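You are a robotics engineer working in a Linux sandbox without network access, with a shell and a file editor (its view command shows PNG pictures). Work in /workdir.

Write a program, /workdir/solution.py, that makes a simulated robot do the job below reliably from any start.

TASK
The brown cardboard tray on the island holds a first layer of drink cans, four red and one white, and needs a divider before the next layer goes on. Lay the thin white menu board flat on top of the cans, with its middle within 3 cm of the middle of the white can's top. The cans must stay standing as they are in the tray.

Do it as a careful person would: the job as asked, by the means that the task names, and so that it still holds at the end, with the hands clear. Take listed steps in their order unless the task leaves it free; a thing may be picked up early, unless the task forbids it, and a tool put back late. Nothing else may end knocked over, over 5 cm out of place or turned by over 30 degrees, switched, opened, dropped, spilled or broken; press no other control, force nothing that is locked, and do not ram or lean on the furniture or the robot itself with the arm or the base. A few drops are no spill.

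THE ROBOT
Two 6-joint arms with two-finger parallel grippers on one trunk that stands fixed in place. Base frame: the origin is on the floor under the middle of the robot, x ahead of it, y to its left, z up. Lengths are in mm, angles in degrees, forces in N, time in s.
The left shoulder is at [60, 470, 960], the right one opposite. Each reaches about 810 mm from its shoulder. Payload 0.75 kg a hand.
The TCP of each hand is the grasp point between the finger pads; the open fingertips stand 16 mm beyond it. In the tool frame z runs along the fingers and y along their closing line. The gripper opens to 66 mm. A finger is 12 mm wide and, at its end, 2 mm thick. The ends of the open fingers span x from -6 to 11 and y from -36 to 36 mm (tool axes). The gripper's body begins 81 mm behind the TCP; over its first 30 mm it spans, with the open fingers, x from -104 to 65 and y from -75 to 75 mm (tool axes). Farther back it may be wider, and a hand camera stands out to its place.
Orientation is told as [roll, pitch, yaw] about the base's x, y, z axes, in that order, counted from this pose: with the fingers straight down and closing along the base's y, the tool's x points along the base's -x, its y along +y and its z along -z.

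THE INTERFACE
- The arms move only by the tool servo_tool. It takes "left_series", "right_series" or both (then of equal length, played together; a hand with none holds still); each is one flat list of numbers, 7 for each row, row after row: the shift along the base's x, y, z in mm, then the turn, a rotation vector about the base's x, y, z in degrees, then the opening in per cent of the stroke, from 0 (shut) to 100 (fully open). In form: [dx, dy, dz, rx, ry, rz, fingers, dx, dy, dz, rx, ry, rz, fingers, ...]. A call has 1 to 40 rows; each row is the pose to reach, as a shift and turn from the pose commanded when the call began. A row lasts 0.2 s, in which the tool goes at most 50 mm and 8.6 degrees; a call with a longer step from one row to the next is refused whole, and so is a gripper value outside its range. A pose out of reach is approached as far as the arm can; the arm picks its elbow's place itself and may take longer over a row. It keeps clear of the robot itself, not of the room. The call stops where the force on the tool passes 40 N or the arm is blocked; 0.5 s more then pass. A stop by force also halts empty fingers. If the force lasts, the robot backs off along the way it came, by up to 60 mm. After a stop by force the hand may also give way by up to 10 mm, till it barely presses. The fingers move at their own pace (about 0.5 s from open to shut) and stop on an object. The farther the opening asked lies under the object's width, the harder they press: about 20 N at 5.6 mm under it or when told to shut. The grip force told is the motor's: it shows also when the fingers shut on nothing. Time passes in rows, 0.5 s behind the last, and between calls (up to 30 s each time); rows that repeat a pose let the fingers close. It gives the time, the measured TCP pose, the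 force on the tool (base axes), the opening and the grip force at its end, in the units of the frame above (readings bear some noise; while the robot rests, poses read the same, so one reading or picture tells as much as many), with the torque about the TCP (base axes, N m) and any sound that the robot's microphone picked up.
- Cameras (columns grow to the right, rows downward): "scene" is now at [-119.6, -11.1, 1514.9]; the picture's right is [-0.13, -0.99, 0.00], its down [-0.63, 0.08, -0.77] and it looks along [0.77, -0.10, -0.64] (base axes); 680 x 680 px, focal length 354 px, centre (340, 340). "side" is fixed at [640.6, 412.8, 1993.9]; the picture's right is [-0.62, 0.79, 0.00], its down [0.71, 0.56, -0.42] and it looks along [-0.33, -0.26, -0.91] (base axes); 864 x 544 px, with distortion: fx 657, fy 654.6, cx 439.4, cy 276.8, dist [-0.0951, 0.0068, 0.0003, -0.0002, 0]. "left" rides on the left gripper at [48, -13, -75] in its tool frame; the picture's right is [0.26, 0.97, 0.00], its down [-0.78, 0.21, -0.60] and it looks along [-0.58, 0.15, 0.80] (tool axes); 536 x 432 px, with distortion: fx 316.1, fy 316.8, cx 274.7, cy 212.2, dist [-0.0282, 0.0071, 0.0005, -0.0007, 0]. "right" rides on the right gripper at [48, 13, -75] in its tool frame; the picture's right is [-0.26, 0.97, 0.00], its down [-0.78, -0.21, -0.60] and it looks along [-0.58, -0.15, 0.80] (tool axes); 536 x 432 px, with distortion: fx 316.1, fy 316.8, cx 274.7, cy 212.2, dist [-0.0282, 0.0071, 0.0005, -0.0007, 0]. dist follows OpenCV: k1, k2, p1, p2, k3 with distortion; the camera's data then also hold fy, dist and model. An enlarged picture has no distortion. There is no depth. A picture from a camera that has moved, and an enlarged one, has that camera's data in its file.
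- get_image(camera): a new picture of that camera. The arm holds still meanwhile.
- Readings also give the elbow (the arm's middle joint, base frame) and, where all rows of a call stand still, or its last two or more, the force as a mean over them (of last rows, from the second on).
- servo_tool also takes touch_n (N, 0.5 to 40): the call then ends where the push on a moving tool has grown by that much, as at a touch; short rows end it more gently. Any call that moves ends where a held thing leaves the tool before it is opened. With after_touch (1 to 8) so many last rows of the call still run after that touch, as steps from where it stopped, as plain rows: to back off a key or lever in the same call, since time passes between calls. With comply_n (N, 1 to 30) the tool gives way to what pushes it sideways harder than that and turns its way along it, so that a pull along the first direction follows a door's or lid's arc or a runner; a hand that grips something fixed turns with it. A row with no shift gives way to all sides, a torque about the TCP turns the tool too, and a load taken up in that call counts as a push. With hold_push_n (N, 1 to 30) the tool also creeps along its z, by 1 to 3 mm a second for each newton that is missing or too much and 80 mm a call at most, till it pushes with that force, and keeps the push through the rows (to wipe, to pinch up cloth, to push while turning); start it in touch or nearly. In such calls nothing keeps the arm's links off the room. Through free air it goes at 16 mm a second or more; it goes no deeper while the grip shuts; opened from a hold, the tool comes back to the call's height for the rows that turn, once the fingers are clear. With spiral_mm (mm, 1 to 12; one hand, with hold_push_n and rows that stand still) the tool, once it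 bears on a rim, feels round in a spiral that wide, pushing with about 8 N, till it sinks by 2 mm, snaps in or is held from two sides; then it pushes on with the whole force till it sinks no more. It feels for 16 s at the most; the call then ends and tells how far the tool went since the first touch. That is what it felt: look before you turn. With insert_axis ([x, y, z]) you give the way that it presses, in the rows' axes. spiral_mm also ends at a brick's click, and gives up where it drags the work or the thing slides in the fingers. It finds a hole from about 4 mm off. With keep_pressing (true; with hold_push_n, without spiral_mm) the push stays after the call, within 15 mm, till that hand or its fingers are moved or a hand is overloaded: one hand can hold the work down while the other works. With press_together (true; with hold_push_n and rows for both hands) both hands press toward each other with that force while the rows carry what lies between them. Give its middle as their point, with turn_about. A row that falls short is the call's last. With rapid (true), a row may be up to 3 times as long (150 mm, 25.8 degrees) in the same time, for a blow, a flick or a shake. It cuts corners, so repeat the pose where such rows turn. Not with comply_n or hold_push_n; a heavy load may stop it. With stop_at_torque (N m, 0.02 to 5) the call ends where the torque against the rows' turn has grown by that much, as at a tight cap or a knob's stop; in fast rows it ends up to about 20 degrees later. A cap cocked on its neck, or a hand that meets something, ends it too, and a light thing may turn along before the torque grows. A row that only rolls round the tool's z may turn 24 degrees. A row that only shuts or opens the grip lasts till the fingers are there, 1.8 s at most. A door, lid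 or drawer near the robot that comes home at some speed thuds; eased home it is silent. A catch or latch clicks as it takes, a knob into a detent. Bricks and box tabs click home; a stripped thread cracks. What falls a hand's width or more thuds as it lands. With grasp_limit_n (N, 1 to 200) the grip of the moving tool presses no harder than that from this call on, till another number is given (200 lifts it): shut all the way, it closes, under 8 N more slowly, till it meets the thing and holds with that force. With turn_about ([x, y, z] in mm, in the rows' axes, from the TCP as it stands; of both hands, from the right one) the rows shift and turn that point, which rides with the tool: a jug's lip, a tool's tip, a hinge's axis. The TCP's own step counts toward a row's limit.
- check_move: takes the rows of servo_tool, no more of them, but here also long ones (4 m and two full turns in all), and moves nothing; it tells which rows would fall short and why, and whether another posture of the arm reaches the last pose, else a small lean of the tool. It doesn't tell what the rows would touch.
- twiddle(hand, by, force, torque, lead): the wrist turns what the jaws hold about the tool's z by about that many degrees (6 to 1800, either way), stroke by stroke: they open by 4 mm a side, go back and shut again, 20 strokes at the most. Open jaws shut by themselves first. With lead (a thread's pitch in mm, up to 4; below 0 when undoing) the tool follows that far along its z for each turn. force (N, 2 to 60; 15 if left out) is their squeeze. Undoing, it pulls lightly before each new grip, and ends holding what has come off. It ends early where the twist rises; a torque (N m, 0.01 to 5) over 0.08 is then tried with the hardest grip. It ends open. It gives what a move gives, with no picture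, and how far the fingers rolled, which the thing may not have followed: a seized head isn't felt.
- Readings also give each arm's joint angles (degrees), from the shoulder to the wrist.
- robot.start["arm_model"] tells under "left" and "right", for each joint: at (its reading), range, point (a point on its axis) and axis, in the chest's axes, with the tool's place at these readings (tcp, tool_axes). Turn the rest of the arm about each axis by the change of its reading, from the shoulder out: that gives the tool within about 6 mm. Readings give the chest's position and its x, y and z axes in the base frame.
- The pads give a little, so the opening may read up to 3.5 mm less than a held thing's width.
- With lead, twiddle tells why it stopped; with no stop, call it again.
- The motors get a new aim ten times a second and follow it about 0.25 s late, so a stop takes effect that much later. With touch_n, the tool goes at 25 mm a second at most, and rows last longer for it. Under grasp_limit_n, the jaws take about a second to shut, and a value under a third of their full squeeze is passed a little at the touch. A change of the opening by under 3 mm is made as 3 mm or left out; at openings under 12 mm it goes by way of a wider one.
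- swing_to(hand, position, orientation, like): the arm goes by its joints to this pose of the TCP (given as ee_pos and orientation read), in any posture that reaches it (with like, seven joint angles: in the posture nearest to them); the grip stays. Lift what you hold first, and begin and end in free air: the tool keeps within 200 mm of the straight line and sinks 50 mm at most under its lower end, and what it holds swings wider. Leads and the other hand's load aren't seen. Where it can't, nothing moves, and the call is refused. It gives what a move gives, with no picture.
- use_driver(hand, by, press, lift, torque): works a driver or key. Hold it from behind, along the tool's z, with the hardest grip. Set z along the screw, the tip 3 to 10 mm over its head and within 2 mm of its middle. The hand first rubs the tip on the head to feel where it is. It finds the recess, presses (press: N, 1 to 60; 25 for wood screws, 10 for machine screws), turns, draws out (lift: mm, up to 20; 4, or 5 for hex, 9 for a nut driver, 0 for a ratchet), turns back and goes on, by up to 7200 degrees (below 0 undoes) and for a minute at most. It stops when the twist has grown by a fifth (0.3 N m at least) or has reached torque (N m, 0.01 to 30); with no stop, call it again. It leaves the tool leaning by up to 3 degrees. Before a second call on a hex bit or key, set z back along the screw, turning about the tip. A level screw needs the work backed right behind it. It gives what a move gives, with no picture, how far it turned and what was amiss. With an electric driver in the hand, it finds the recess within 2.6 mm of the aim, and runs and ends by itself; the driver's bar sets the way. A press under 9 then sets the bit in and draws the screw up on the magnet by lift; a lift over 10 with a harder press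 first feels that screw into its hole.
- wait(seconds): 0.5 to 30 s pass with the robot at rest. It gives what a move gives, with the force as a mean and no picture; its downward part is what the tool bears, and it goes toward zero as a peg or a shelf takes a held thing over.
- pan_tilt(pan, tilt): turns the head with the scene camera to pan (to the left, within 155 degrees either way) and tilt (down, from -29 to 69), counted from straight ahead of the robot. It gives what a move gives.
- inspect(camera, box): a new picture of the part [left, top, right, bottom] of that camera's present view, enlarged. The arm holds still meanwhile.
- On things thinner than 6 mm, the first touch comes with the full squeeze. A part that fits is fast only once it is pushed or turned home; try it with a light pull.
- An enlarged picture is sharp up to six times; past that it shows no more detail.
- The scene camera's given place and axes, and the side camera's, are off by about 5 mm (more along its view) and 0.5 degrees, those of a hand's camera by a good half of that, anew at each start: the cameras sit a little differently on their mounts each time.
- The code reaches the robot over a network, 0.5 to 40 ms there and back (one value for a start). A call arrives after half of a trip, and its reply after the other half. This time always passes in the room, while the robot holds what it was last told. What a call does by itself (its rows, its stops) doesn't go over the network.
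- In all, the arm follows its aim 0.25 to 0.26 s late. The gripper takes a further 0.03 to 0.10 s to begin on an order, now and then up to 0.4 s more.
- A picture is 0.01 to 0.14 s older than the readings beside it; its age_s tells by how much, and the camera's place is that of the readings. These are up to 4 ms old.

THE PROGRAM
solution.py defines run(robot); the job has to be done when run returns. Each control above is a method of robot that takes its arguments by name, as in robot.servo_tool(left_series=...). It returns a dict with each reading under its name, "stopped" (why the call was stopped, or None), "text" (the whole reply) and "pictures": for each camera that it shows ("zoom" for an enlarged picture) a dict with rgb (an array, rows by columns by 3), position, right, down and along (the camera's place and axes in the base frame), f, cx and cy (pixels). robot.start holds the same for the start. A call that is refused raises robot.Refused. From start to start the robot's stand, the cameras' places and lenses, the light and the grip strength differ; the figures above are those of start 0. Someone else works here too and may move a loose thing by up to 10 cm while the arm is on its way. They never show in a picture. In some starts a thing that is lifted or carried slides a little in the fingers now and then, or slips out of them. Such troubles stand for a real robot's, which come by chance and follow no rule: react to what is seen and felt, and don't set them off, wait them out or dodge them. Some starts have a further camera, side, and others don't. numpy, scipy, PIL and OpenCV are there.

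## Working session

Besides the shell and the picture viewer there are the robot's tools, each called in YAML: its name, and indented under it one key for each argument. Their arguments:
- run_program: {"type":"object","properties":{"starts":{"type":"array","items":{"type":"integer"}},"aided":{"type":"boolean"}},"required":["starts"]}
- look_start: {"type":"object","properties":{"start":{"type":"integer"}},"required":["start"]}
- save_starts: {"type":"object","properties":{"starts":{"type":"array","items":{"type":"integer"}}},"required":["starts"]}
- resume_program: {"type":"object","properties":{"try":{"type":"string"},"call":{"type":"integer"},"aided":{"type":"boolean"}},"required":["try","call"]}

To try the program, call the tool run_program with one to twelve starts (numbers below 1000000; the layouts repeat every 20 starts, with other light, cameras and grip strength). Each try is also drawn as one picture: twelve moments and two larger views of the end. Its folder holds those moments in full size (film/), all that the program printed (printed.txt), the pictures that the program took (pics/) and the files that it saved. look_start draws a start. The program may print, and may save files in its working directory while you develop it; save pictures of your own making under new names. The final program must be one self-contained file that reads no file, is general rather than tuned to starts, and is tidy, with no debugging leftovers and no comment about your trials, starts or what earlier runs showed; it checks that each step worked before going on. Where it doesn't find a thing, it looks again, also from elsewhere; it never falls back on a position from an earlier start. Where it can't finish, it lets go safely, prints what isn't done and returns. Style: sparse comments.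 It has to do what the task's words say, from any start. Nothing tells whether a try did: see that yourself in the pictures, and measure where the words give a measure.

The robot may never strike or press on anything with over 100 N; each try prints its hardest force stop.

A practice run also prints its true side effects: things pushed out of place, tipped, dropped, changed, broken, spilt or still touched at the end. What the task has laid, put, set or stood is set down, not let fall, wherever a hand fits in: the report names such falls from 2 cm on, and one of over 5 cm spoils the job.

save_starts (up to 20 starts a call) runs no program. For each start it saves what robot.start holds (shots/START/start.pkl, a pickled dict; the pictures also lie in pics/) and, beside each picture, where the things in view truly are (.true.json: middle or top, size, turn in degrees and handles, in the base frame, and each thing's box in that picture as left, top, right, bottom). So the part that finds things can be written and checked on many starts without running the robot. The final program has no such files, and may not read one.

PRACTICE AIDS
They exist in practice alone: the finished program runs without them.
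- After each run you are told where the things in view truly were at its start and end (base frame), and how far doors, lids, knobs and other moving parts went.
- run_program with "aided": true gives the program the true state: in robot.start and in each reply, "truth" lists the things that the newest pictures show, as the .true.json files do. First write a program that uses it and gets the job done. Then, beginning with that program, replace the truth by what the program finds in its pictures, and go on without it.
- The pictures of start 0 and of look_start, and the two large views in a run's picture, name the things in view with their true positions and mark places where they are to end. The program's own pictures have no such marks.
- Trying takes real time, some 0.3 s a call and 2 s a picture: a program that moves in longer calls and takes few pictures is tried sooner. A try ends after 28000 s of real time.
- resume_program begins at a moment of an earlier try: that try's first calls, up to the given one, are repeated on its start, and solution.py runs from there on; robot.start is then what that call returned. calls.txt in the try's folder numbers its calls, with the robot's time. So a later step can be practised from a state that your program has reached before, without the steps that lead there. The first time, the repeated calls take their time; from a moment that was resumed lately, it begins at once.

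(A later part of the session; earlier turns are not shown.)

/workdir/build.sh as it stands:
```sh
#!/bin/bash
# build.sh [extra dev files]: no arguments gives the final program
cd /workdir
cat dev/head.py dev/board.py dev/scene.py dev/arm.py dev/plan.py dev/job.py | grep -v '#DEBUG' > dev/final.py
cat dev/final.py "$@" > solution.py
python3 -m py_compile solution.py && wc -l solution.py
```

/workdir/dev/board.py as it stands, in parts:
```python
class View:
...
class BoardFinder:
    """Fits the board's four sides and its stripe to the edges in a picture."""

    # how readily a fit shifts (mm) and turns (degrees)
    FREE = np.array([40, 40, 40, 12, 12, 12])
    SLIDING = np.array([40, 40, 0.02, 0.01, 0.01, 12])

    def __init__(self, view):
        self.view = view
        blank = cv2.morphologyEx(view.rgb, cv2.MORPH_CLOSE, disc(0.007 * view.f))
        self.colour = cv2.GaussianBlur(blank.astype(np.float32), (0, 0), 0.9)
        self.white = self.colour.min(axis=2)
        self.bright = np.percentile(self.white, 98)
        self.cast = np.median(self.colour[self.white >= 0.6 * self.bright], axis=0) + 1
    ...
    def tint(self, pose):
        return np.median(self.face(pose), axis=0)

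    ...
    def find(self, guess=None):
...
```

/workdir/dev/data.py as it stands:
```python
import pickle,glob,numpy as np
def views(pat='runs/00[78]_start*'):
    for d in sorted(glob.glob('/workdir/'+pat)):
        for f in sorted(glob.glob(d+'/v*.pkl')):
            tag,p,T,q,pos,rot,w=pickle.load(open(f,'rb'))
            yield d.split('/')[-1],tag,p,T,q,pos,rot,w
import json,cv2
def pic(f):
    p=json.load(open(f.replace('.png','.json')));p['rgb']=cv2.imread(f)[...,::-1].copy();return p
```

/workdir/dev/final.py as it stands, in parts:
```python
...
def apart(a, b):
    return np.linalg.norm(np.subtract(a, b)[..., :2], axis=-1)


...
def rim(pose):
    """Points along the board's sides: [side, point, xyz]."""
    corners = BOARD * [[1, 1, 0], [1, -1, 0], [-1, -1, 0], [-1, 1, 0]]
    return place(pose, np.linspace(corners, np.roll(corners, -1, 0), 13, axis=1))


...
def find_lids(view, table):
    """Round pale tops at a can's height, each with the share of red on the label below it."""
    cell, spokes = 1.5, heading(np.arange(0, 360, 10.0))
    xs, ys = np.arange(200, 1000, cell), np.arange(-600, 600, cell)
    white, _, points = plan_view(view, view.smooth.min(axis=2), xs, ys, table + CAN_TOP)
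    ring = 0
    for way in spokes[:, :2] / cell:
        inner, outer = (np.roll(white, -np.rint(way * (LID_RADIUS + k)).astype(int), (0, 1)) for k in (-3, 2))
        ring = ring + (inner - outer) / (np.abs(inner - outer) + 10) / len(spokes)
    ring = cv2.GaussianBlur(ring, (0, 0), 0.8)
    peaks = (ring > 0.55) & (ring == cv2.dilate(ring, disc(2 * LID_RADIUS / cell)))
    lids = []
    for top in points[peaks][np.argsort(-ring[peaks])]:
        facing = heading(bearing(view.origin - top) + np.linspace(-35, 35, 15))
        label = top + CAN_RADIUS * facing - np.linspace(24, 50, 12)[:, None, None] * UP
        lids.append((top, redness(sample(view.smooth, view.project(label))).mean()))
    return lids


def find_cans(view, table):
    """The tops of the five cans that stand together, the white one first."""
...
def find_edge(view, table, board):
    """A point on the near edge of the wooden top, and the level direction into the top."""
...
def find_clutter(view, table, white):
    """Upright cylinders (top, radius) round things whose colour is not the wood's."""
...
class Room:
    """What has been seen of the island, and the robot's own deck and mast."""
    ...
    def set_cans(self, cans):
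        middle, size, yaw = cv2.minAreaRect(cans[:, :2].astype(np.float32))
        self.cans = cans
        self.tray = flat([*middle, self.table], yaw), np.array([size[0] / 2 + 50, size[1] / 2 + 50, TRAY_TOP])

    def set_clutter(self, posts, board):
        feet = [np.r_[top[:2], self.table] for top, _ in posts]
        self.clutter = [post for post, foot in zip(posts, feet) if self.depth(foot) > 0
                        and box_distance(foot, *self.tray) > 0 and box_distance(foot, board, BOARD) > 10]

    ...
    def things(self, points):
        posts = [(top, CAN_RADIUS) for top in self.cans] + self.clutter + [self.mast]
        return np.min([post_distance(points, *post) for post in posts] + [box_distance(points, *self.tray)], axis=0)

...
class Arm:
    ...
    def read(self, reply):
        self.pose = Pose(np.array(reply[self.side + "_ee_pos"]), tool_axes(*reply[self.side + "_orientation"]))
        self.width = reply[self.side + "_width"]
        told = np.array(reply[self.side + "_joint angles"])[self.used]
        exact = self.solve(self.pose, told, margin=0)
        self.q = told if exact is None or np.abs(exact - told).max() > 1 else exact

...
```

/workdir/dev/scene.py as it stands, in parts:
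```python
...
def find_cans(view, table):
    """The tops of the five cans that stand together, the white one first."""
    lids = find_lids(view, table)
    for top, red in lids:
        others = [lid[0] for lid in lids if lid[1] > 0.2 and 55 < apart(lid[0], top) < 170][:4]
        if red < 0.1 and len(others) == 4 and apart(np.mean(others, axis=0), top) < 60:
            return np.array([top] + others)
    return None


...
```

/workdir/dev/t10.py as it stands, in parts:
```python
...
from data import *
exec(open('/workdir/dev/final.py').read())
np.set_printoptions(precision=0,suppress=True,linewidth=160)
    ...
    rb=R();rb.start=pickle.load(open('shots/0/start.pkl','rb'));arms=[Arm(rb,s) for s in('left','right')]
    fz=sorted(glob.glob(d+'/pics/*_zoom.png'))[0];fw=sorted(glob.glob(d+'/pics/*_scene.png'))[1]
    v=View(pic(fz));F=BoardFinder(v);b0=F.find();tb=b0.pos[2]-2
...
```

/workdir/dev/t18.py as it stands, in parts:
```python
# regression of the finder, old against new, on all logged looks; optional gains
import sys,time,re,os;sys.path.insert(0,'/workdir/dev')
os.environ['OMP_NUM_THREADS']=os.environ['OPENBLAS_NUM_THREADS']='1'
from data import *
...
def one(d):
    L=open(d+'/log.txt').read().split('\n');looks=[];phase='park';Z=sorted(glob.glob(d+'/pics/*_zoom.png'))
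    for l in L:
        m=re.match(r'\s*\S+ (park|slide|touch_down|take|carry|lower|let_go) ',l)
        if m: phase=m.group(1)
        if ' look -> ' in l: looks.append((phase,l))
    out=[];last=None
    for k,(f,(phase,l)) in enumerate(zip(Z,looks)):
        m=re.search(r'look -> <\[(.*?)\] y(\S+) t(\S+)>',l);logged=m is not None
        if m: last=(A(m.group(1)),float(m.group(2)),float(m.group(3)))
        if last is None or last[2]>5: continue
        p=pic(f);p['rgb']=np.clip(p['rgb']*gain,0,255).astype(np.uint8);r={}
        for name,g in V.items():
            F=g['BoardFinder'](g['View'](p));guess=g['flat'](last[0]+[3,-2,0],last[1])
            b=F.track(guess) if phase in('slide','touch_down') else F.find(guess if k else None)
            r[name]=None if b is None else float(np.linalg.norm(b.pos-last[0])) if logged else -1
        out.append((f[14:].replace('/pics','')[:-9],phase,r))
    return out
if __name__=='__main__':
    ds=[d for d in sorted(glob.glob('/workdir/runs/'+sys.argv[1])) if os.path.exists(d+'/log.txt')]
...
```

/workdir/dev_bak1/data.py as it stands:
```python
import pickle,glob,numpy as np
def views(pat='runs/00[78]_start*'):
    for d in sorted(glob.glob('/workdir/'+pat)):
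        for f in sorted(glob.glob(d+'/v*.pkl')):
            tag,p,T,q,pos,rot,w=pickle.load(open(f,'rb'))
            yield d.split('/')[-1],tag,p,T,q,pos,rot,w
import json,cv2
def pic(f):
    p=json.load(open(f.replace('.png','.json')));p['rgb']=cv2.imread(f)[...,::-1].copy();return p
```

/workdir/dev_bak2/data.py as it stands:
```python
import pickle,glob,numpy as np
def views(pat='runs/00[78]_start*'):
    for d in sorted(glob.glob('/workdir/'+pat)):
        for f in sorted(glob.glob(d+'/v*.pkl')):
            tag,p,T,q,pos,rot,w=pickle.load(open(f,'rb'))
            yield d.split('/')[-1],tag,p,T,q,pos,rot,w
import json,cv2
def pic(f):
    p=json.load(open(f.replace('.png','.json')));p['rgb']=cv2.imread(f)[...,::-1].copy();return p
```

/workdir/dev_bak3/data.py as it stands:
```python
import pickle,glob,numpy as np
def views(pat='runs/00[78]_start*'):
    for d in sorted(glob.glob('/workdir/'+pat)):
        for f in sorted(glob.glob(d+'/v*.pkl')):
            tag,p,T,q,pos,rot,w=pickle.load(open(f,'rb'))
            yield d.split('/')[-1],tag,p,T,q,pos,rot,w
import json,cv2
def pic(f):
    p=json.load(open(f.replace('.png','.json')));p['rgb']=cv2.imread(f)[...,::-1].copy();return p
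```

View /workdir/pics/a.png

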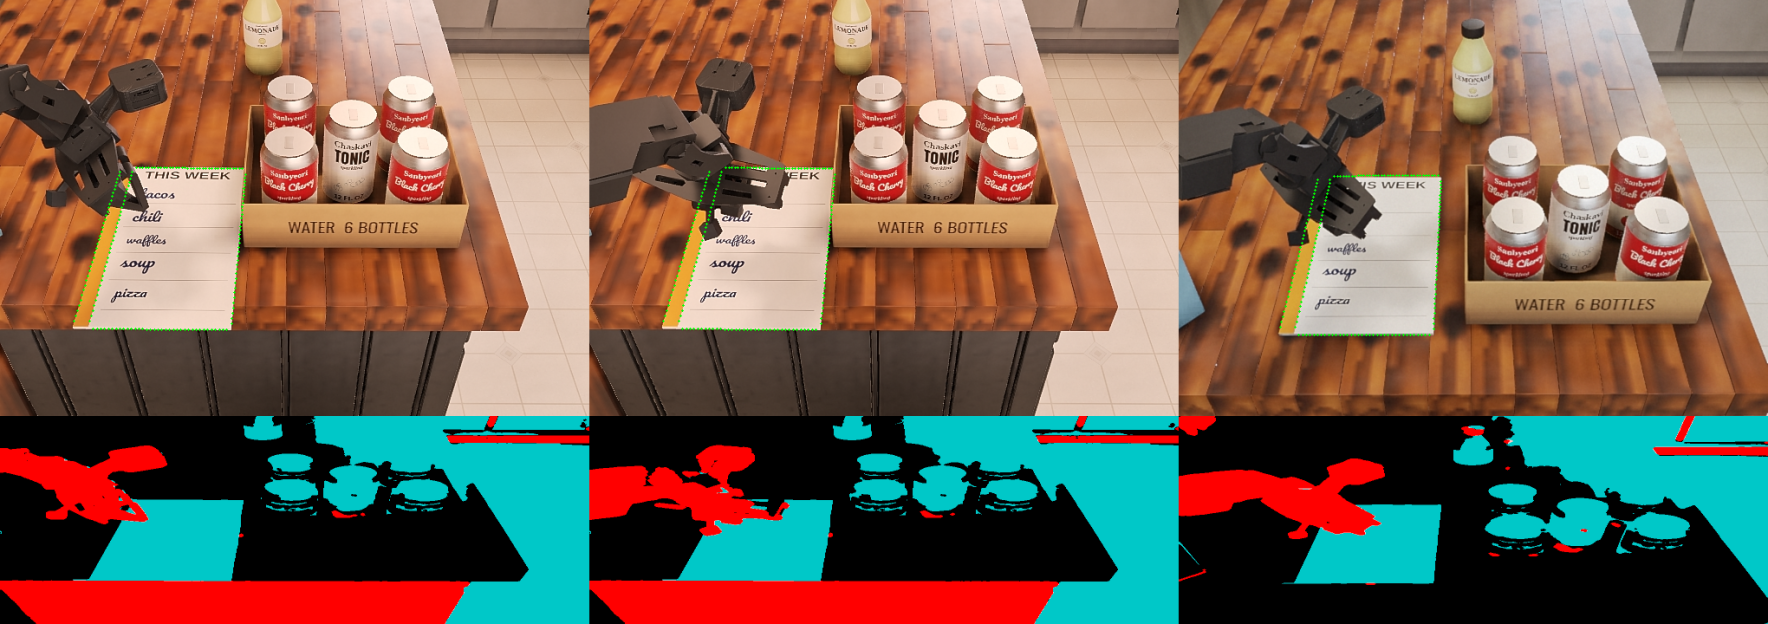

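```bash
cd /workdir && sed -i 's/SLIDING = np.array(\[40, 40, 0.02, 0.01, 0.01, 12\])/SLIDING = np.array([40, 40, 0.3, 0.05, 0.05, 12])/' dev/board.py && grep -n SLIDING dev/board.py && time python3 dev/t18.py '0[12][0-9]_*'
```

```text
58:    SLIDING = np.array([40, 40, 0.3, 0.05, 0.05, 12])
235:            pose, support, seen = self.refine(seed, self.SLIDING)
1463
old none [('011_start19/008', 'slide'), ('013_start27/054', 'carry'), ('013_start29/037', 'touch_down'), ('013_start29/061', 'carry'), ('013_start30/039', 'touch_down'), ('013_start32/032', 'touch_down'), ('013_start33/063', 'carry'), ('018_start133588/051', 'park'), ('018_start133588/053', 'park'), ('018_start133588/056', 'park'), ('018_start133588/059', 'park'), ('018_start133588/062', 'park'), ('018_start133588/065', 'park'), ('018_start133588/068', 'park'), ('018_start133588/071', 'park'), ('020_start60/099', 'carry'), ('020_start61/042', 'touch_down'), ('020_start61/084', 'touch_down'), ('020_start61/142', 'slide'), ('020_start61/150', 'slide')] 20
old off [('013_start30/036', 'touch_down', 6)]
new none [('013_start27/054', 'carry'), ('013_start29/037', 'touch_down'), ('013_start29/061', 'carry'), ('013_start30/039', 'touch_down'), ('013_start32/032', 'touch_down'), ('013_start33/063', 'carry'), ('015_start38/021', 'touch_down'), ('015_start38/041', 'touch_down'), ('018_start133588/051', 'park'), ('018_start133588/053', 'park'), ('018_start133588/056', 'park'), ('018_start133588/059', 'park'), ('018_start133588/062', 'park'), ('018_start133588/065', 'park'), ('018_start133588/068', 'park'), ('018_start133588/071', 'park'), ('020_start60/099', 'carry')] 17
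new off [('013_start30/036', 'touch_down', 5), ('013_start34/049', 'touch_down', 15)]
real	4m15.743s
user	8m20.379s
sys	0m3.797s
```

```bash
cd /workdir && for g in 1,0.94,0.87 0.87,0.94,1 ; do echo $g; python3 dev/t18.py '02[0-9]_*' $g; python3 dev/t18.py '019_*' $g; done
```

```text
1,0.94,0.87
266
old none [('020_start51/010', 'slide'), ('020_start51/018', 'touch_down'), ('020_start51/020', 'touch_down'), ('020_start52/019', 'touch_down'), ('020_start52/036', 'touch_down'), ('020_start56/010', 'slide'), ('020_start56/020', 'touch_down'), ('020_start56/023', 'touch_down'), ('020_start56/033', 'slide'), ('020_start56/045', 'touch_down'), ('020_start60/099', 'carry'), ('020_start61/010', 'slide'), ('020_start61/020', 'touch_down'), ('020_start61/023', 'touch_down'), ('020_start61/033', 'slide'), ('020_start61/042', 'touch_down'), ('020_start61/053', 'slide'), ('020_start61/063', 'touch_down'), ('020_start61/074', 'slide'), ('020_start61/084', 'touch_down'), ('020_start61/095', 'slide'), ('020_start61/105', 'touch_down'), ('020_start61/108', 'touch_down'), ('020_start61/116', 'park'), ('020_start61/138', 'park')] 32
old off []
new none [('020_start60/099', 'carry'), ('020_start61/042', 'touch_down')] 2
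new off []
106
old none [('019_start36/011', 'slide'), ('019_start36/016', 'touch_down'), ('019_start36/019', 'touch_down')] 3
old off []
new none [] 0
new off []
0.87,0.94,1
266
old none [('020_start60/099', 'carry'), ('020_start61/150', 'slide')] 2
old off []
new none [('020_start60/099', 'carry')] 1
new off []
106
old none [('019_start21/056', 'carry'), ('019_start21/058', 'lower')] 2
old off []
new none [('019_start21/056', 'carry'), ('019_start21/058', 'lower')] 2
new off []
```

```bash
cd /workdir && sed -i 's/SLIDING = np.array(\[40, 40, 0.3, 0.05, 0.05, 12\])/SLIDING = np.array([40, 40, 0.02, 0.01, 0.01, 12])/' dev/board.py && ./build.sh && cat > dev/t19.py <<'EOF'
# survey under extra casts
import sys,time,re,os;sys.path.insert(0,'/workdir/dev')
os.environ['OMP_NUM_THREADS']=os.environ['OPENBLAS_NUM_THREADS']='1'
from data import *
from multiprocessing import Pool
cv2.setNumThreads(1)
exec(open('/workdir/dev/final.py').read())
G=[(1,1,1),(1,.95,.89),(.89,.95,1),(.95,1,.95),(1,.94,1),(.75,.75,.75),(1.18,1.18,1.18)]
def one(d):
    fz=sorted(glob.glob(d+'/pics/*_zoom.png'))[0];fw=sorted(glob.glob(d+'/pics/*_scene.png'))[1];out=[];ref=None
    for g in G:
        p,w=pic(fz),pic(fw)
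        for x in(p,w): x['rgb']=np.clip(x['rgb']*np.array(g),0,255).astype(np.uint8)
        v=View(p);F=BoardFinder(v);b=F.find()
        if b is None: out.append((d[14:],g,'no board'));continue
        tb=b.pos[2]-2;e=find_edge(v,tb,b.pos);c=find_cans(v,tb)
        if e is None or c is None: out.append((d[14:],g,'no edge' if e is None else 'no cans',[(round(float(l[1]),2)) for l in find_lids(v,tb)]));continue
        room=Room(tb,*e);room.set_cans(c);room.set_clutter(find_clutter(View(w),tb,F.tint(b)),b)
        now=np.array([b.pos,e[0],c[0]]);near=room.things(rim(b)).min()
        if ref is None: ref=now;near0=near
        if np.abs(now-ref).max()>5 or abs(near-near0)>25: out.append((d[14:],g,np.abs(now-ref).max(1).round(),round(near0),round(near)))
    return out
if __name__=='__main__':
    ds={d.split('start')[1]:d for d in sorted(glob.glob('/workdir/runs/0[12][0-9]_*')) if glob.glob(d+'/pics/*_zoom.png')}
    R=sum(Pool().map(one,list(ds.values()),1),[]);print(len(ds),len(R))
    for r in R[:60]: print(r)
EOF
time python3 dev/t19.py
```

```text
1072 solution.py
68 8
('012_start24', (0.95, 1, 0.95), 'no cans', [0.0, 0.56, 0.68, 0.2, 0.37, 0.0, 0.0])
('013_start28', (0.95, 1, 0.95), 'no cans', [0.59, 0.0, 0.62, 0.18, 0.31, 0.0, 0.0])
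('015_start39', (1.18, 1.18, 1.18), 'no cans', [0.0, 0.56, 0.59, 0.43, 0.0, 0.1])
('016_start49', (0.95, 1, 0.95), 'no cans', [0.0, 0.56, 0.3, 0.11, 0.55, 0.0, 0.0])
('017_start271829', (0.95, 1, 0.95), 'no cans', [0.58, 0.0, 0.32, 0.19, 0.61, 0.0, 0.0])
('017_start414210', (1, 0.95, 0.89), 'no cans', [0.0, 0.59, 0.34, 0.19, 0.58, 0.0])
('017_start414210', (0.95, 1, 0.95), 'no cans', [0.0, 0.56, 0.3, 0.12, 0.54, 0.0])
('017_start45125', (0.95, 1, 0.95), 'no cans', [0.54, 0.0, 0.31, 0.56, 0.13, 0.0, 0.0])
real	1m43.091s
user	3m9.353s
sys	0m3.126s
```

```bash
cd /workdir && cat > dev/t20.py <<'EOF'
import sys,time,re,os;sys.path.insert(0,'/workdir/dev')
os.environ['OMP_NUM_THREADS']=os.environ['OPENBLAS_NUM_THREADS']='1'
from data import *
from multiprocessing import Pool
cv2.setNumThreads(1)
exec(open('/workdir/dev/final.py').read())
np.set_printoptions(precision=2,suppress=True,linewidth=160)
G=[(1,1,1),(1,.95,.89),(.89,.95,1),(.95,1,.95),(1,.94,1),(.75,.75,.75),(1.18,1.18,1.18)]
def one(d):
    fz=sorted(glob.glob(d+'/pics/*_zoom.png'))[0];v=View(pic(fz));b=BoardFinder(v).find();tb=b.pos[2]-2;c=find_cans(v,tb);out=[]
    for g in G:
        p=pic(fz);p['rgb']=np.clip(p['rgb']*np.array(g),0,255).astype(np.uint8);v=View(p)
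        t=BoardFinder(v).tint(b);row=[]
        for bal in(0,1):
            if bal: v.smooth=v.smooth*(t.mean()/t)
            L=find_lids(v,tb);sh=[max([l[1] for l in L if apart(l[0],x)<8]+[-1]) for x in c]
            gh=max([l[1] for l in L if apart(l[0],c).min()>8 and apart(l[0],c[0])<200]+[0])
            row+=[sh[0],min(sh[1:]),gh]
        out.append(row)
    return out
if __name__=='__main__':
    ds={d.split('start')[1]:d for d in sorted(glob.glob('/workdir/runs/0[12][0-9]_*')) if glob.glob(d+'/pics/*_zoom.png')}
    R=np.array(Pool().map(one,list(ds.values()),1))
    for i,g in enumerate(G): print(g,'white max',R[:,i,[0,3]].max(0),'red min',np.sort(R[:,i,1])[:4],np.sort(R[:,i,4])[:4],'ghost',R[:,i,[2,5]].max(0))
EOF
time python3 dev/t20.py
```

```text
(1, 1, 1) white max [0. 0.] red min [0.3  0.31 0.33 0.34] [0.34 0.36 0.36 0.37] ghost [0.3  0.38]
(1, 0.95, 0.89) white max [0. 0.] red min [0.19 0.23 0.25 0.27] [0.34 0.35 0.36 0.37] ghost [0.27 0.33]
(0.89, 0.95, 1) white max [0. 0.] red min [-1.    0.32  0.33  0.34] [0.34 0.36 0.37 0.37] ghost [0.38 0.35]
(0.95, 1, 0.95) white max [0. 0.] red min [0.11 0.12 0.13 0.18] [0.34 0.35 0.36 0.36] ghost [0.26 0.38]
(1, 0.94, 1) white max [0. 0.] red min [0.4  0.41 0.42 0.43] [0.34 0.36 0.37 0.37] ghost [0.41 0.38]
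(0.75, 0.75, 0.75) white max [0. 0.] red min [0.29 0.31 0.33 0.34] [0.34 0.35 0.36 0.37] ghost [0.21 0.21]
(1.18, 1.18, 1.18) white max [0. 0.] red min [-1. -1. -1. -1.] [-1. -1. -1. -1.] ghost [0.38 0.39]
real	1m25.699s
user	2m39.407s
sys	0m5.350s
```

```bash
cd /workdir && cat > dev/t21.py <<'EOF'
import sys,time,re,os;sys.path.insert(0,'/workdir/dev')
os.environ['OMP_NUM_THREADS']=os.environ['OPENBLAS_NUM_THREADS']='1'
from data import *
from multiprocessing import Pool
cv2.setNumThreads(1)
src=open('/workdir/dev/final.py').read()
exec(src)
g2={};exec(re.sub(r'ring > 0\.\d+','ring > 0.25',src).replace('lids.append((top,','lids.append((np.r_[top,ring[(points==top).all(axis=2)][0]],'),g2)
np.set_printoptions(precision=2,suppress=True,linewidth=160)
G=[(1,1,1),(.89,.95,1),(.75,.75,.75),(1.1,1.1,1.1)]
def one(d):
    fz=sorted(glob.glob(d+'/pics/*_zoom.png'))[0];v=View(pic(fz));b=BoardFinder(v).find();tb=b.pos[2]-2;c=find_cans(v,tb);out=[]
    for g in G:
        p=pic(fz);p['rgb']=np.clip(p['rgb']*np.array(g),0,255).astype(np.uint8);v=View(p)
        L=g2['find_lids'](v,tb);sh=[max([l[0][3] for l in L if apart(l[0][:3],x)<8]+[-1]) for x in c]
        gh=max([l[0][3] for l in L if apart(l[0][:3],c).min()>8 and apart(l[0][:3],c[0])<200]+[0])
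        out.append([sh[0],min(sh[1:]),gh])
    return out
if __name__=='__main__':
    ds={d.split('start')[1]:d for d in sorted(glob.glob('/workdir/runs/0[12][0-9]_*')) if glob.glob(d+'/pics/*_zoom.png')}
    R=np.array(Pool().map(one,list(ds.values()),1));N=list(ds.values())
    for i,g in enumerate(G): print(g,'white',np.sort(R[:,i,0])[:4],'red',np.sort(R[:,i,1])[:6],'ghost',np.sort(R[:,i,2])[-5:],[N[k][14:] for k in np.argsort(R[:,i,:2].min(1))[:3]])
EOF
time python3 dev/t21.py
```

```text
(1, 1, 1) white [0.82 0.84 0.85 0.85] red [0.74 0.74 0.75 0.75 0.75 0.77] ghost [0.65 0.65 0.67 0.68 0.69] ['017_start14203', '019_start21', '015_start39']
(0.89, 0.95, 1) white [0.79 0.8  0.8  0.8 ] red [-1.    0.59  0.64  0.64  0.65  0.69] ghost [0.64 0.64 0.65 0.67 0.67] ['017_start14203', '015_start39', '011_start77784']
(0.75, 0.75, 0.75) white [0.78 0.81 0.81 0.82] red [0.69 0.69 0.7  0.7  0.71 0.72] ghost [0.61 0.61 0.63 0.64 0.64] ['017_start14203', '019_start21', '015_start39']
(1.1, 1.1, 1.1) white [0.83 0.84 0.84 0.84] red [-1.    0.61  0.62  0.68  0.7   0.75] ghost [0.67 0.67 0.69 0.69 0.7 ] ['017_start14203', '015_start39', '019_start21']
real	1m27.815s
user	2m50.697s
sys	0m1.749s
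```

```bash
cd /workdir && sed -i 's/if lid\[1\] > 0.2 and 55/if lid[1] > 0.08 and 55/; s/if red < 0.1 and len(others)/if red < 0.08 and len(others)/' dev/scene.py && ./build.sh && python3 dev/t19.py && awk 'length>120' solution.py | wc -l && grep -n "DEBUG\|open(\|pickle\|truth\|print(" solution.py; python3 -m pyflakes solution.py 2>&1 | head; python3 - <<'EOF'
import ast,re
s=open('/workdir/solution.py').read();t=ast.parse(s)
names=[n.name for n in ast.walk(t) if isinstance(n,(ast.FunctionDef,ast.ClassDef))]+[x.id for n in t.body if isinstance(n,ast.Assign) for x in ast.walk(n.targets[0]) if isinstance(x,ast.Name)]
print([n for n in names if len(re.findall(r'\b'+n+r'\b',s))<2])
EOF
```

```text
1072 solution.py
68 0
0
1062:                print(f"Looking again: {setback}.")
1070:        print(f"The board lies flat on the cans, {Job(robot).work():.0f} mm from the white can's middle.")
1072:        print(f"Not done: the board does not lie centred on the cans, as {reason}.")
python3.13: No module named pyflakes
['run']
```

run_program:
  starts: [700100,81221,302342,4463,915584,26605,637726,158847,49968,871089,392110,13231]

```text
start 700100: the program ran to its end; ended at 90 s after 60 calls; force stops 0; side effects: none; picture: runs/021_start700100/film.png
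truly, at the start (base frame, mm): magnetic menu board middle [560.0, 80.0, 922.0], turned -90.0 degrees; soda can middle [540.0, -170.0, 985.0], turned -90.0 degrees; soda can middle [485.0, -245.0, 985.0], turned -90.0 degrees; soda can middle [485.0, -95.0, 985.0], turned -90.0 degrees; spoon middle [444.0, 285.0, 1021.0], turned -132.0 degrees; spoon middle [452.0, 295.0, 1020.0], turned -132.0 degrees; fork middle [422.0, 345.0, 1015.0], turned 48.0 degrees; fork middle [425.0, 349.0, 1015.0], turned 48.0 degrees; spoon middle [484.0, 330.0, 1015.0], turned -132.0 degrees; cardboard tray middle [540.0, -170.0, 955.0], turned -90.0 degrees; spoon middle [489.0, 335.0, 1016.0], turned -132.0 degrees; cutlery caddy middle [455.0, 340.0, 994.0], turned -42.0 degrees; soda can middle [595.0, -245.0, 985.0], turned -90.0 degrees; soda can middle [595.0, -95.0, 985.0], turned -90.0 degrees; fork middle [458.0, 386.0, 1020.0], turned 48.0 degrees; fork middle [466.0, 394.0, 1020.0], turned 47.0 degrees
truly, at the end (base frame, mm): magnetic menu board middle [538.0, -171.0, 1048.0], turned -106.0 degrees; soda can middle [540.0, -170.0, 985.0], turned -90.0 degrees; fork middle [422.0, 345.0, 1015.0], turned 48.0 degrees; fork middle [425.0, 349.0, 1015.0], turned 48.0 degrees; fork middle [458.0, 386.0, 1020.0], turned 48.0 degrees; fork middle [466.0, 394.0, 1020.0], turned 47.0 degrees; spoon middle [444.0, 285.0, 1021.0], turned -132.0 degrees; spoon middle [452.0, 295.0, 1020.0], turned -132.0 degrees; spoon middle [484.0, 330.0, 1015.0], turned -132.0 degrees; spoon middle [489.0, 335.0, 1016.0], turned -132.0 degrees; cutlery caddy middle [455.0, 340.0, 994.0], turned -42.0 degrees; soda can middle [485.0, -245.0, 985.0], turned -90.0 degrees
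The board lies flat on the cans, 2 mm from the white can's middle.

start 81221: the program ran to its end; ended at 90 s after 61 calls; force stops 0; side effects: none; picture: runs/021_start81221/film.png
truly, at the start (base frame, mm): magnetic menu board middle [560.0, 180.0, 922.0], turned -90.0 degrees; soda can middle [540.0, -70.0, 985.0], turned -90.0 degrees; spoon middle [444.0, 385.0, 1021.0], turned -132.0 degrees; spoon middle [453.0, 394.0, 1020.0], turned -132.0 degrees; soda can middle [485.0, 5.0, 985.0], turned -90.0 degrees; soda can middle [485.0, -145.0, 985.0], turned -90.0 degrees; fork middle [422.0, 445.0, 1015.0], turned 48.0 degrees; spoon middle [484.0, 430.0, 1015.0], turned -132.0 degrees; fork middle [425.0, 448.0, 1015.0], turned 48.0 degrees; spoon middle [489.0, 435.0, 1016.0], turned -132.0 degrees; cardboard tray middle [540.0, -70.0, 955.0], turned -90.0 degrees; cutlery caddy middle [455.0, 440.0, 994.0], turned -42.0 degrees; fork middle [458.0, 486.0, 1020.0], turned 48.0 degrees; soda can middle [595.0, 5.0, 985.0], turned -90.0 degrees; soda can middle [595.0, -145.0, 985.0], turned -90.0 degrees; fork middle [466.0, 494.0, 1020.0], turned 47.0 degrees
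truly, at the end (base frame, mm): magnetic menu board middle [539.0, -68.0, 1048.0], turned -89.0 degrees; soda can middle [540.0, -70.0, 985.0], turned -90.0 degrees; fork middle [422.0, 445.0, 1015.0], turned 48.0 degrees; fork middle [425.0, 448.0, 1015.0], turned 48.0 degrees; spoon middle [444.0, 385.0, 1021.0], turned -132.0 degrees; spoon middle [453.0, 394.0, 1020.0], turned -132.0 degrees; fork middle [458.0, 486.0, 1020.0], turned 48.0 degrees; fork middle [466.0, 494.0, 1020.0], turned 47.0 degrees; spoon middle [484.0, 430.0, 1015.0], turned -132.0 degrees; spoon middle [489.0, 435.0, 1016.0], turned -132.0 degrees; cutlery caddy middle [455.0, 440.0, 994.0], turned -42.0 degrees
truly, parts that move: island top near drawer slides from 0 (shut) to 390 (open) mm: 0 at the start, 0 to 0 on the way, 0 at the end
The board lies flat on the cans, 4 mm from the white can's middle.

start 302342: the program ran to its end; ended at 89 s after 61 calls; force stops 0; side effects: none; picture: runs/021_start302342/film.png
truly, at the start (base frame, mm): magnetic menu board middle [510.0, 180.0, 922.0], turned -90.0 degrees; soda can middle [490.0, -70.0, 985.0], turned -90.0 degrees; spoon middle [394.0, 385.0, 1021.0], turned -132.0 degrees; spoon middle [402.0, 395.0, 1020.0], turned -132.0 degrees; soda can middle [435.0, 5.0, 985.0], turned -90.0 degrees; spoon middle [434.0, 430.0, 1015.0], turned -132.0 degrees; spoon middle [439.0, 435.0, 1016.0], turned -132.0 degrees; fork middle [372.0, 445.0, 1015.0], turned 48.0 degrees; fork middle [375.0, 449.0, 1015.0], turned 48.0 degrees; cutlery caddy middle [405.0, 440.0, 994.0], turned -42.0 degrees; soda can middle [545.0, 5.0, 985.0], turned -90.0 degrees; fork middle [408.0, 486.0, 1020.0], turned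 48.0 degrees; fork middle [416.0, 494.0, 1020.0], turned 47.0 degrees; cardboard tray middle [490.0, -70.0, 955.0], turned -90.0 degrees; soda can middle [435.0, -145.0, 985.0], turned -90.0 degrees; soda can middle [545.0, -145.0, 985.0], turned -90.0 degrees
truly, at the end (base frame, mm): magnetic menu board middle [487.0, -68.0, 1048.0], turned -94.0 degrees; soda can middle [490.0, -70.0, 985.0], turned -90.0 degrees; fork middle [372.0, 445.0, 1015.0], turned 48.0 degrees; fork middle [375.0, 449.0, 1015.0], turned 48.0 degrees; spoon middle [394.0, 385.0, 1021.0], turned -132.0 degrees; spoon middle [402.0, 395.0, 1020.0], turned -132.0 degrees; fork middle [408.0, 486.0, 1020.0], turned 48.0 degrees; fork middle [416.0, 494.0, 1020.0], turned 47.0 degrees; spoon middle [434.0, 430.0, 1015.0], turned -132.0 degrees; spoon middle [439.0, 435.0, 1016.0], turned -132.0 degrees; cutlery caddy middle [405.0, 440.0, 994.0], turned -42.0 degrees
truly, parts that move: island top near drawer slides from 0 (shut) to 390 (open) mm: 0 at the start, 0 to 0 on the way, 0 at the end
The board lies flat on the cans, 3 mm from the white can's middle.

start 4463: the program ran to its end; ended at 88 s after 60 calls; force stops 0; side effects: none; picture: runs/021_start4463/film.png
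truly, at the start (base frame, mm): magnetic menu board middle [460.0, 130.0, 922.0], turned -90.0 degrees; soda can middle [440.0, -120.0, 985.0], turned -90.0 degrees; soda can middle [385.0, -45.0, 985.0], turned -90.0 degrees; soda can middle [385.0, -195.0, 985.0], turned -90.0 degrees; spoon middle [344.0, 335.0, 1021.0], turned -132.0 degrees; spoon middle [352.0, 345.0, 1020.0], turned -132.0 degrees; cardboard tray middle [440.0, -120.0, 955.0], turned -90.0 degrees; soda can middle [495.0, -45.0, 985.0], turned -90.0 degrees; spoon middle [384.0, 380.0, 1015.0], turned -132.0 degrees; soda can middle [495.0, -195.0, 985.0], turned -90.0 degrees; spoon middle [389.0, 385.0, 1016.0], turned -132.0 degrees; fork middle [322.0, 395.0, 1015.0], turned 48.0 degrees; fork middle [325.0, 399.0, 1015.0], turned 48.0 degrees; cutlery caddy middle [355.0, 390.0, 994.0], turned -42.0 degrees; fork middle [358.0, 436.0, 1020.0], turned 48.0 degrees
truly, at the end (base frame, mm): magnetic menu board middle [438.0, -121.0, 1048.0], turned -86.0 degrees; soda can middle [440.0, -120.0, 985.0], turned -90.0 degrees; fork middle [358.0, 436.0, 1020.0], turned 48.0 degrees; fork middle [325.0, 399.0, 1015.0], turned 48.0 degrees; fork middle [322.0, 395.0, 1015.0], turned 48.0 degrees; fork middle [366.0, 444.0, 1020.0], turned 47.0 degrees; spoon middle [352.0, 345.0, 1020.0], turned -132.0 degrees; spoon middle [344.0, 335.0, 1021.0], turned -132.0 degrees; spoon middle [389.0, 385.0, 1016.0], turned -132.0 degrees; spoon middle [384.0, 380.0, 1015.0], turned -132.0 degrees; cutlery caddy middle [355.0, 390.0, 994.0], turned -42.0 degrees; soda can middle [385.0, -195.0, 985.0], turned -90.0 degrees
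The board lies flat on the cans, 3 mm from the white can's middle.

start 915584: the program ran to its end; ended at 91 s after 61 calls; force stops 0; side effects: none; picture: runs/021_start915584/film.png
truly, at the start (base frame, mm): magnetic menu board middle [560.0, 80.0, 922.0], turned -90.0 degrees; soda can middle [540.0, -170.0, 985.0], turned -90.0 degrees; spoon middle [444.0, 285.0, 1021.0], turned -132.0 degrees; spoon middle [453.0, 294.0, 1020.0], turned -132.0 degrees; soda can middle [485.0, -95.0, 985.0], turned -90.0 degrees; soda can middle [485.0, -245.0, 985.0], turned -90.0 degrees; fork middle [422.0, 345.0, 1015.0], turned 48.0 degrees; fork middle [425.0, 348.0, 1015.0], turned 48.0 degrees; spoon middle [484.0, 330.0, 1015.0], turned -132.0 degrees; spoon middle [489.0, 335.0, 1016.0], turned -132.0 degrees; cutlery caddy middle [455.0, 340.0, 994.0], turned -42.0 degrees; fork middle [458.0, 386.0, 1020.0], turned 48.0 degrees; cardboard tray middle [540.0, -170.0, 955.0], turned -90.0 degrees; fork middle [466.0, 394.0, 1020.0], turned 47.0 degrees; soda can middle [595.0, -95.0, 985.0], turned -90.0 degrees; soda can middle [595.0, -245.0, 985.0], turned -90.0 degrees
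truly, at the end (base frame, mm): magnetic menu board middle [538.0, -171.0, 1048.0], turned -103.0 degrees; soda can middle [540.0, -170.0, 985.0], turned -90.0 degrees; fork middle [422.0, 345.0, 1015.0], turned 48.0 degrees; fork middle [425.0, 348.0, 1015.0], turned 48.0 degrees; fork middle [458.0, 386.0, 1020.0], turned 48.0 degrees; fork middle [466.0, 394.0, 1020.0], turned 47.0 degrees; spoon middle [444.0, 285.0, 1021.0], turned -132.0 degrees; spoon middle [453.0, 294.0, 1020.0], turned -132.0 degrees; spoon middle [484.0, 330.0, 1015.0], turned -132.0 degrees; spoon middle [489.0, 335.0, 1016.0], turned -132.0 degrees; cutlery caddy middle [455.0, 340.0, 994.0], turned -42.0 degrees; soda can middle [485.0, -245.0, 985.0], turned -90.0 degrees
The board lies flat on the cans, 4 mm from the white can's middle.

start 26605: the program ran to its end; ended at 89 s after 61 calls; force stops 0; side effects: none; picture: runs/021_start26605/film.png
truly, at the start (base frame, mm): magnetic menu board middle [560.0, 180.0, 922.0], turned -90.0 degrees; soda can middle [540.0, -70.0, 985.0], turned -90.0 degrees; spoon middle [444.0, 385.0, 1021.0], turned -132.0 degrees; soda can middle [485.0, -145.0, 985.0], turned -90.0 degrees; soda can middle [485.0, 5.0, 985.0], turned -90.0 degrees; spoon middle [452.0, 395.0, 1020.0], turned -132.0 degrees; fork middle [422.0, 445.0, 1015.0], turned 48.0 degrees; spoon middle [484.0, 430.0, 1015.0], turned -132.0 degrees; fork middle [425.0, 449.0, 1015.0], turned 48.0 degrees; spoon middle [489.0, 435.0, 1016.0], turned -132.0 degrees; cardboard tray middle [540.0, -70.0, 955.0], turned -90.0 degrees; cutlery caddy middle [455.0, 440.0, 994.0], turned -42.0 degrees; soda can middle [595.0, -145.0, 985.0], turned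 -90.0 degrees; soda can middle [595.0, 5.0, 985.0], turned -90.0 degrees; fork middle [458.0, 486.0, 1020.0], turned 48.0 degrees; fork middle [466.0, 494.0, 1020.0], turned 47.0 degrees
truly, at the end (base frame, mm): magnetic menu board middle [541.0, -70.0, 1048.0], turned -102.0 degrees; soda can middle [540.0, -70.0, 985.0], turned -90.0 degrees; fork middle [422.0, 445.0, 1015.0], turned 48.0 degrees; fork middle [425.0, 449.0, 1015.0], turned 48.0 degrees; spoon middle [444.0, 385.0, 1021.0], turned -132.0 degrees; spoon middle [452.0, 395.0, 1020.0], turned -132.0 degrees; fork middle [458.0, 486.0, 1020.0], turned 48.0 degrees; fork middle [466.0, 494.0, 1020.0], turned 47.0 degrees; spoon middle [484.0, 430.0, 1015.0], turned -132.0 degrees; spoon middle [489.0, 435.0, 1016.0], turned -132.0 degrees; cutlery caddy middle [455.0, 440.0, 994.0], turned -42.0 degrees
truly, parts that move: island top near drawer slides from 0 (shut) to 390 (open) mm: 0 at the start, 0 to 0 on the way, 0 at the end
The board lies flat on the cans, 4 mm from the white can's middle.

start 637726: the program ran to its end; ended at 91 s after 62 calls; force stops 0; side effects: none; picture: runs/021_start637726/film.png
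truly, at the start (base frame, mm): magnetic menu board middle [510.0, 180.0, 922.0], turned -90.0 degrees; soda can middle [490.0, -70.0, 985.0], turned -90.0 degrees; soda can middle [435.0, -145.0, 985.0], turned -90.0 degrees; soda can middle [435.0, 5.0, 985.0], turned -90.0 degrees; spoon middle [394.0, 385.0, 1021.0], turned -132.0 degrees; spoon middle [403.0, 395.0, 1020.0], turned -132.0 degrees; spoon middle [434.0, 430.0, 1015.0], turned -132.0 degrees; cardboard tray middle [490.0, -70.0, 955.0], turned -90.0 degrees; spoon middle [439.0, 435.0, 1016.0], turned -132.0 degrees; fork middle [372.0, 445.0, 1015.0], turned 48.0 degrees; fork middle [375.0, 448.0, 1015.0], turned 48.0 degrees; soda can middle [545.0, -145.0, 985.0], turned -90.0 degrees; soda can middle [545.0, 5.0, 985.0], turned -90.0 degrees; cutlery caddy middle [405.0, 440.0, 994.0], turned -42.0 degrees; fork middle [408.0, 486.0, 1020.0], turned 48.0 degrees; fork middle [416.0, 494.0, 1020.0], turned 47.0 degrees
truly, at the end (base frame, mm): magnetic menu board middle [490.0, -69.0, 1048.0], turned -94.0 degrees; soda can middle [490.0, -70.0, 985.0], turned -90.0 degrees; fork middle [372.0, 445.0, 1015.0], turned 48.0 degrees; fork middle [375.0, 448.0, 1015.0], turned 48.0 degrees; spoon middle [394.0, 385.0, 1021.0], turned -132.0 degrees; spoon middle [403.0, 395.0, 1020.0], turned -132.0 degrees; fork middle [408.0, 486.0, 1020.0], turned 48.0 degrees; fork middle [416.0, 494.0, 1020.0], turned 47.0 degrees; spoon middle [434.0, 430.0, 1015.0], turned -132.0 degrees; spoon middle [439.0, 435.0, 1016.0], turned -132.0 degrees; cutlery caddy middle [405.0, 440.0, 994.0], turned -42.0 degrees
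The board lies flat on the cans, 2 mm from the white can's middle.

start 158847: the program ran to its end; ended at 90 s after 59 calls; force stops 0; side effects: none; picture: runs/021_start158847/film.png
truly, at the start (base frame, mm): magnetic menu board middle [460.0, 130.0, 922.0], turned -90.0 degrees; soda can middle [440.0, -120.0, 985.0], turned -90.0 degrees; soda can middle [385.0, -195.0, 985.0], turned -90.0 degrees; soda can middle [385.0, -45.0, 985.0], turned -90.0 degrees; spoon middle [344.0, 335.0, 1021.0], turned -132.0 degrees; spoon middle [352.0, 345.0, 1020.0], turned -132.0 degrees; cardboard tray middle [440.0, -120.0, 955.0], turned -90.0 degrees; soda can middle [495.0, -195.0, 985.0], turned -90.0 degrees; soda can middle [495.0, -45.0, 985.0], turned -90.0 degrees; spoon middle [384.0, 380.0, 1015.0], turned -132.0 degrees; spoon middle [389.0, 385.0, 1016.0], turned -132.0 degrees; fork middle [322.0, 395.0, 1015.0], turned 48.0 degrees; fork middle [325.0, 399.0, 1015.0], turned 48.0 degrees; cutlery caddy middle [355.0, 390.0, 994.0], turned -42.0 degrees; fork middle [358.0, 436.0, 1020.0], turned 48.0 degrees
truly, at the end (base frame, mm): magnetic menu board middle [438.0, -116.0, 1048.0], turned -85.0 degrees; soda can middle [440.0, -120.0, 985.0], turned -90.0 degrees; fork middle [358.0, 436.0, 1020.0], turned 48.0 degrees; fork middle [325.0, 399.0, 1015.0], turned 48.0 degrees; fork middle [322.0, 395.0, 1015.0], turned 48.0 degrees; fork middle [366.0, 444.0, 1020.0], turned 47.0 degrees; spoon middle [352.0, 345.0, 1020.0], turned -132.0 degrees; spoon middle [344.0, 335.0, 1021.0], turned -132.0 degrees; spoon middle [389.0, 385.0, 1016.0], turned -132.0 degrees; spoon middle [384.0, 380.0, 1015.0], turned -132.0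 degrees; cutlery caddy middle [355.0, 390.0, 994.0], turned -42.0 degrees; soda can middle [385.0, -195.0, 985.0], turned -90.0 degrees
The board lies flat on the cans, 3 mm from the white can's middle.

start 49968: the program ran to its end; ended at 87 s after 64 calls; force stops 0; side effects: none; picture: runs/021_start49968/film.png
truly, at the start (base frame, mm): magnetic menu board middle [560.0, 80.0, 922.0], turned -90.0 degrees; soda can middle [540.0, -170.0, 985.0], turned -90.0 degrees; fork middle [425.0, 348.0, 1015.0], turned 48.0 degrees; fork middle [422.0, 345.0, 1015.0], turned 48.0 degrees; fork middle [458.0, 386.0, 1020.0], turned 48.0 degrees; fork middle [466.0, 394.0, 1020.0], turned 47.0 degrees; spoon middle [453.0, 294.0, 1020.0], turned -132.0 degrees; spoon middle [489.0, 335.0, 1016.0], turned -132.0 degrees; soda can middle [485.0, -245.0, 985.0], turned -90.0 degrees; spoon middle [444.0, 285.0, 1021.0], turned -132.0 degrees; spoon middle [484.0, 330.0, 1015.0], turned -132.0 degrees; cutlery caddy middle [455.0, 340.0, 994.0], turned -42.0 degrees; soda can middle [485.0, -95.0, 985.0], turned -90.0 degrees; cardboard tray middle [540.0, -170.0, 955.0], turned -90.0 degrees; soda can middle [595.0, -245.0, 985.0], turned -90.0 degrees; soda can middle [595.0, -95.0, 985.0], turned -90.0 degrees
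truly, at the end (base frame, mm): magnetic menu board middle [538.0, -173.0, 1048.0], turned -102.0 degrees; soda can middle [540.0, -170.0, 985.0], turned -90.0 degrees; fork middle [422.0, 345.0, 1015.0], turned 48.0 degrees; fork middle [425.0, 348.0, 1015.0], turned 48.0 degrees; fork middle [458.0, 386.0, 1020.0], turned 48.0 degrees; fork middle [466.0, 394.0, 1020.0], turned 47.0 degrees; spoon middle [444.0, 285.0, 1021.0], turned -132.0 degrees; spoon middle [453.0, 294.0, 1020.0], turned -132.0 degrees; spoon middle [484.0, 330.0, 1015.0], turned -132.0 degrees; spoon middle [489.0, 335.0, 1016.0], turned -132.0 degrees; cutlery caddy middle [455.0, 340.0, 994.0], turned -42.0 degrees; soda can middle [485.0, -245.0, 985.0], turned -90.0 degrees
The board lies flat on the cans, 4 mm from the white can's middle.

start 871089: the program ran to its end; ended at 92 s after 63 calls; force stops 0; side effects: none; picture: runs/021_start871089/film.png
truly, at the start (base frame, mm): magnetic menu board middle [560.0, 180.0, 922.0], turned -90.0 degrees; soda can middle [540.0, -70.0, 985.0], turned -90.0 degrees; spoon middle [444.0, 385.0, 1021.0], turned -132.0 degrees; soda can middle [485.0, -145.0, 985.0], turned -90.0 degrees; soda can middle [485.0, 5.0, 985.0], turned -90.0 degrees; spoon middle [453.0, 394.0, 1020.0], turned -132.0 degrees; spoon middle [484.0, 430.0, 1015.0], turned -132.0 degrees; fork middle [422.0, 445.0, 1015.0], turned 48.0 degrees; fork middle [425.0, 448.0, 1015.0], turned 48.0 degrees; spoon middle [489.0, 435.0, 1016.0], turned -132.0 degrees; cardboard tray middle [540.0, -70.0, 955.0], turned -90.0 degrees; cutlery caddy middle [455.0, 440.0, 994.0], turned -42.0 degrees; soda can middle [595.0, -145.0, 985.0],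 turned -90.0 degrees; soda can middle [595.0, 5.0, 985.0], turned -90.0 degrees; fork middle [458.0, 486.0, 1020.0], turned 48.0 degrees; fork middle [466.0, 494.0, 1020.0], turned 47.0 degrees
truly, at the end (base frame, mm): magnetic menu board middle [542.0, -72.0, 1048.0], turned -103.0 degrees; soda can middle [540.0, -70.0, 985.0], turned -90.0 degrees; fork middle [422.0, 445.0, 1015.0], turned 48.0 degrees; fork middle [425.0, 448.0, 1015.0], turned 48.0 degrees; spoon middle [444.0, 385.0, 1021.0], turned -132.0 degrees; spoon middle [453.0, 394.0, 1020.0], turned -132.0 degrees; fork middle [458.0, 486.0, 1020.0], turned 48.0 degrees; fork middle [466.0, 494.0, 1020.0], turned 47.0 degrees; spoon middle [484.0, 430.0, 1015.0], turned -132.0 degrees; spoon middle [489.0, 435.0, 1016.0], turned -132.0 degrees; cutlery caddy middle [455.0, 440.0, 994.0], turned -42.0 degrees
truly, parts that move: island top near drawer slides from 0 (shut) to 390 (open) mm: 0 at the start, 0 to 0 on the way, 0 at the end
The board lies flat on the cans, 3 mm from the white can's middle.

start 392110: the program ran to its end; ended at 94 s after 67 calls; force stops 0; side effects: none; picture: runs/021_start392110/film.png
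truly, at the start (base frame, mm): magnetic menu board middle [510.0, 180.0, 922.0], turned -90.0 degrees; soda can middle [490.0, -70.0, 985.0], turned -90.0 degrees; soda can middle [435.0, -145.0, 985.0], turned -90.0 degrees; soda can middle [435.0, 5.0, 985.0], turned -90.0 degrees; spoon middle [394.0, 385.0, 1021.0], turned -132.0 degrees; cardboard tray middle [490.0, -70.0, 955.0], turned -90.0 degrees; spoon middle [403.0, 395.0, 1020.0], turned -132.0 degrees; soda can middle [545.0, -145.0, 985.0], turned -90.0 degrees; soda can middle [545.0, 5.0, 985.0], turned -90.0 degrees; spoon middle [434.0, 430.0, 1015.0], turned -132.0 degrees; fork middle [372.0, 445.0, 1015.0], turned 48.0 degrees; spoon middle [439.0, 435.0, 1016.0], turned -132.0 degrees; fork middle [375.0, 448.0, 1015.0], turned 48.0 degrees; cutlery caddy middle [405.0, 440.0, 994.0], turned -42.0 degrees; fork middle [408.0, 486.0, 1020.0], turned 48.0 degrees; fork middle [416.0, 494.0, 1020.0], turned 47.0 degrees
truly, at the end (base frame, mm): magnetic menu board middle [489.0, -68.0, 1048.0], turned -104.0 degrees; soda can middle [490.0, -70.0, 985.0], turned -90.0 degrees; fork middle [372.0, 445.0, 1015.0], turned 48.0 degrees; fork middle [375.0, 448.0, 1015.0], turned 48.0 degrees; spoon middle [394.0, 385.0, 1021.0], turned -132.0 degrees; spoon middle [403.0, 395.0, 1020.0], turned -132.0 degrees; fork middle [408.0, 486.0, 1020.0], turned 48.0 degrees; fork middle [416.0, 494.0, 1020.0], turned 47.0 degrees; spoon middle [434.0, 430.0, 1015.0], turned -132.0 degrees; spoon middle [439.0, 435.0, 1016.0], turned -132.0 degrees; cutlery caddy middle [405.0, 440.0, 994.0], turned -42.0 degrees
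The board lies flat on the cans, 2 mm from the white can's middle.

start 13231: the program ran to its end; ended at 89 s after 58 calls; force stops 0; side effects: none; picture: runs/021_start13231/film.png
truly, at the start (base frame, mm): magnetic menu board middle [460.0, 130.0, 922.0], turned -90.0 degrees; soda can middle [440.0, -120.0, 985.0], turned -90.0 degrees; soda can middle [385.0, -45.0, 985.0], turned -90.0 degrees; soda can middle [385.0, -195.0, 985.0], turned -90.0 degrees; spoon middle [344.0, 335.0, 1021.0], turned -132.0 degrees; spoon middle [352.0, 345.0, 1020.0], turned -132.0 degrees; cardboard tray middle [440.0, -120.0, 955.0], turned -90.0 degrees; soda can middle [495.0, -45.0, 985.0], turned -90.0 degrees; soda can middle [495.0, -195.0, 985.0], turned -90.0 degrees; spoon middle [384.0, 380.0, 1015.0], turned -132.0 degrees; spoon middle [389.0, 385.0, 1016.0], turned -132.0 degrees; fork middle [322.0, 395.0, 1015.0], turned 48.0 degrees; fork middle [325.0, 399.0, 1015.0], turned 48.0 degrees; cutlery caddy middle [355.0, 390.0, 994.0], turned -42.0 degrees; fork middle [358.0, 436.0, 1020.0], turned 48.0 degrees; fork middle [366.0, 444.0, 1020.0], turned 47.0 degrees
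truly, at the end (base frame, mm): magnetic menu board middle [441.0, -117.0, 1048.0], turned -85.0 degrees; soda can middle [440.0, -120.0, 985.0], turned -90.0 degrees; fork middle [358.0, 436.0, 1020.0], turned 48.0 degrees; fork middle [325.0, 399.0, 1015.0], turned 48.0 degrees; fork middle [322.0, 395.0, 1015.0], turned 48.0 degrees; fork middle [366.0, 444.0, 1020.0], turned 47.0 degrees; spoon middle [352.0, 345.0, 1020.0], turned -132.0 degrees; spoon middle [344.0, 335.0, 1021.0], turned -132.0 degrees; spoon middle [389.0, 385.0, 1016.0], turned -132.0 degrees; spoon middle [384.0, 380.0, 1015.0], turned -132.0 degrees; cutlery caddy middle [355.0, 390.0, 994.0], turned -42.0 degrees; soda can middle [385.0, -195.0, 985.0], turned -90.0 degrees
The board lies flat on the cans, 3 mm from the white can's middle.
```

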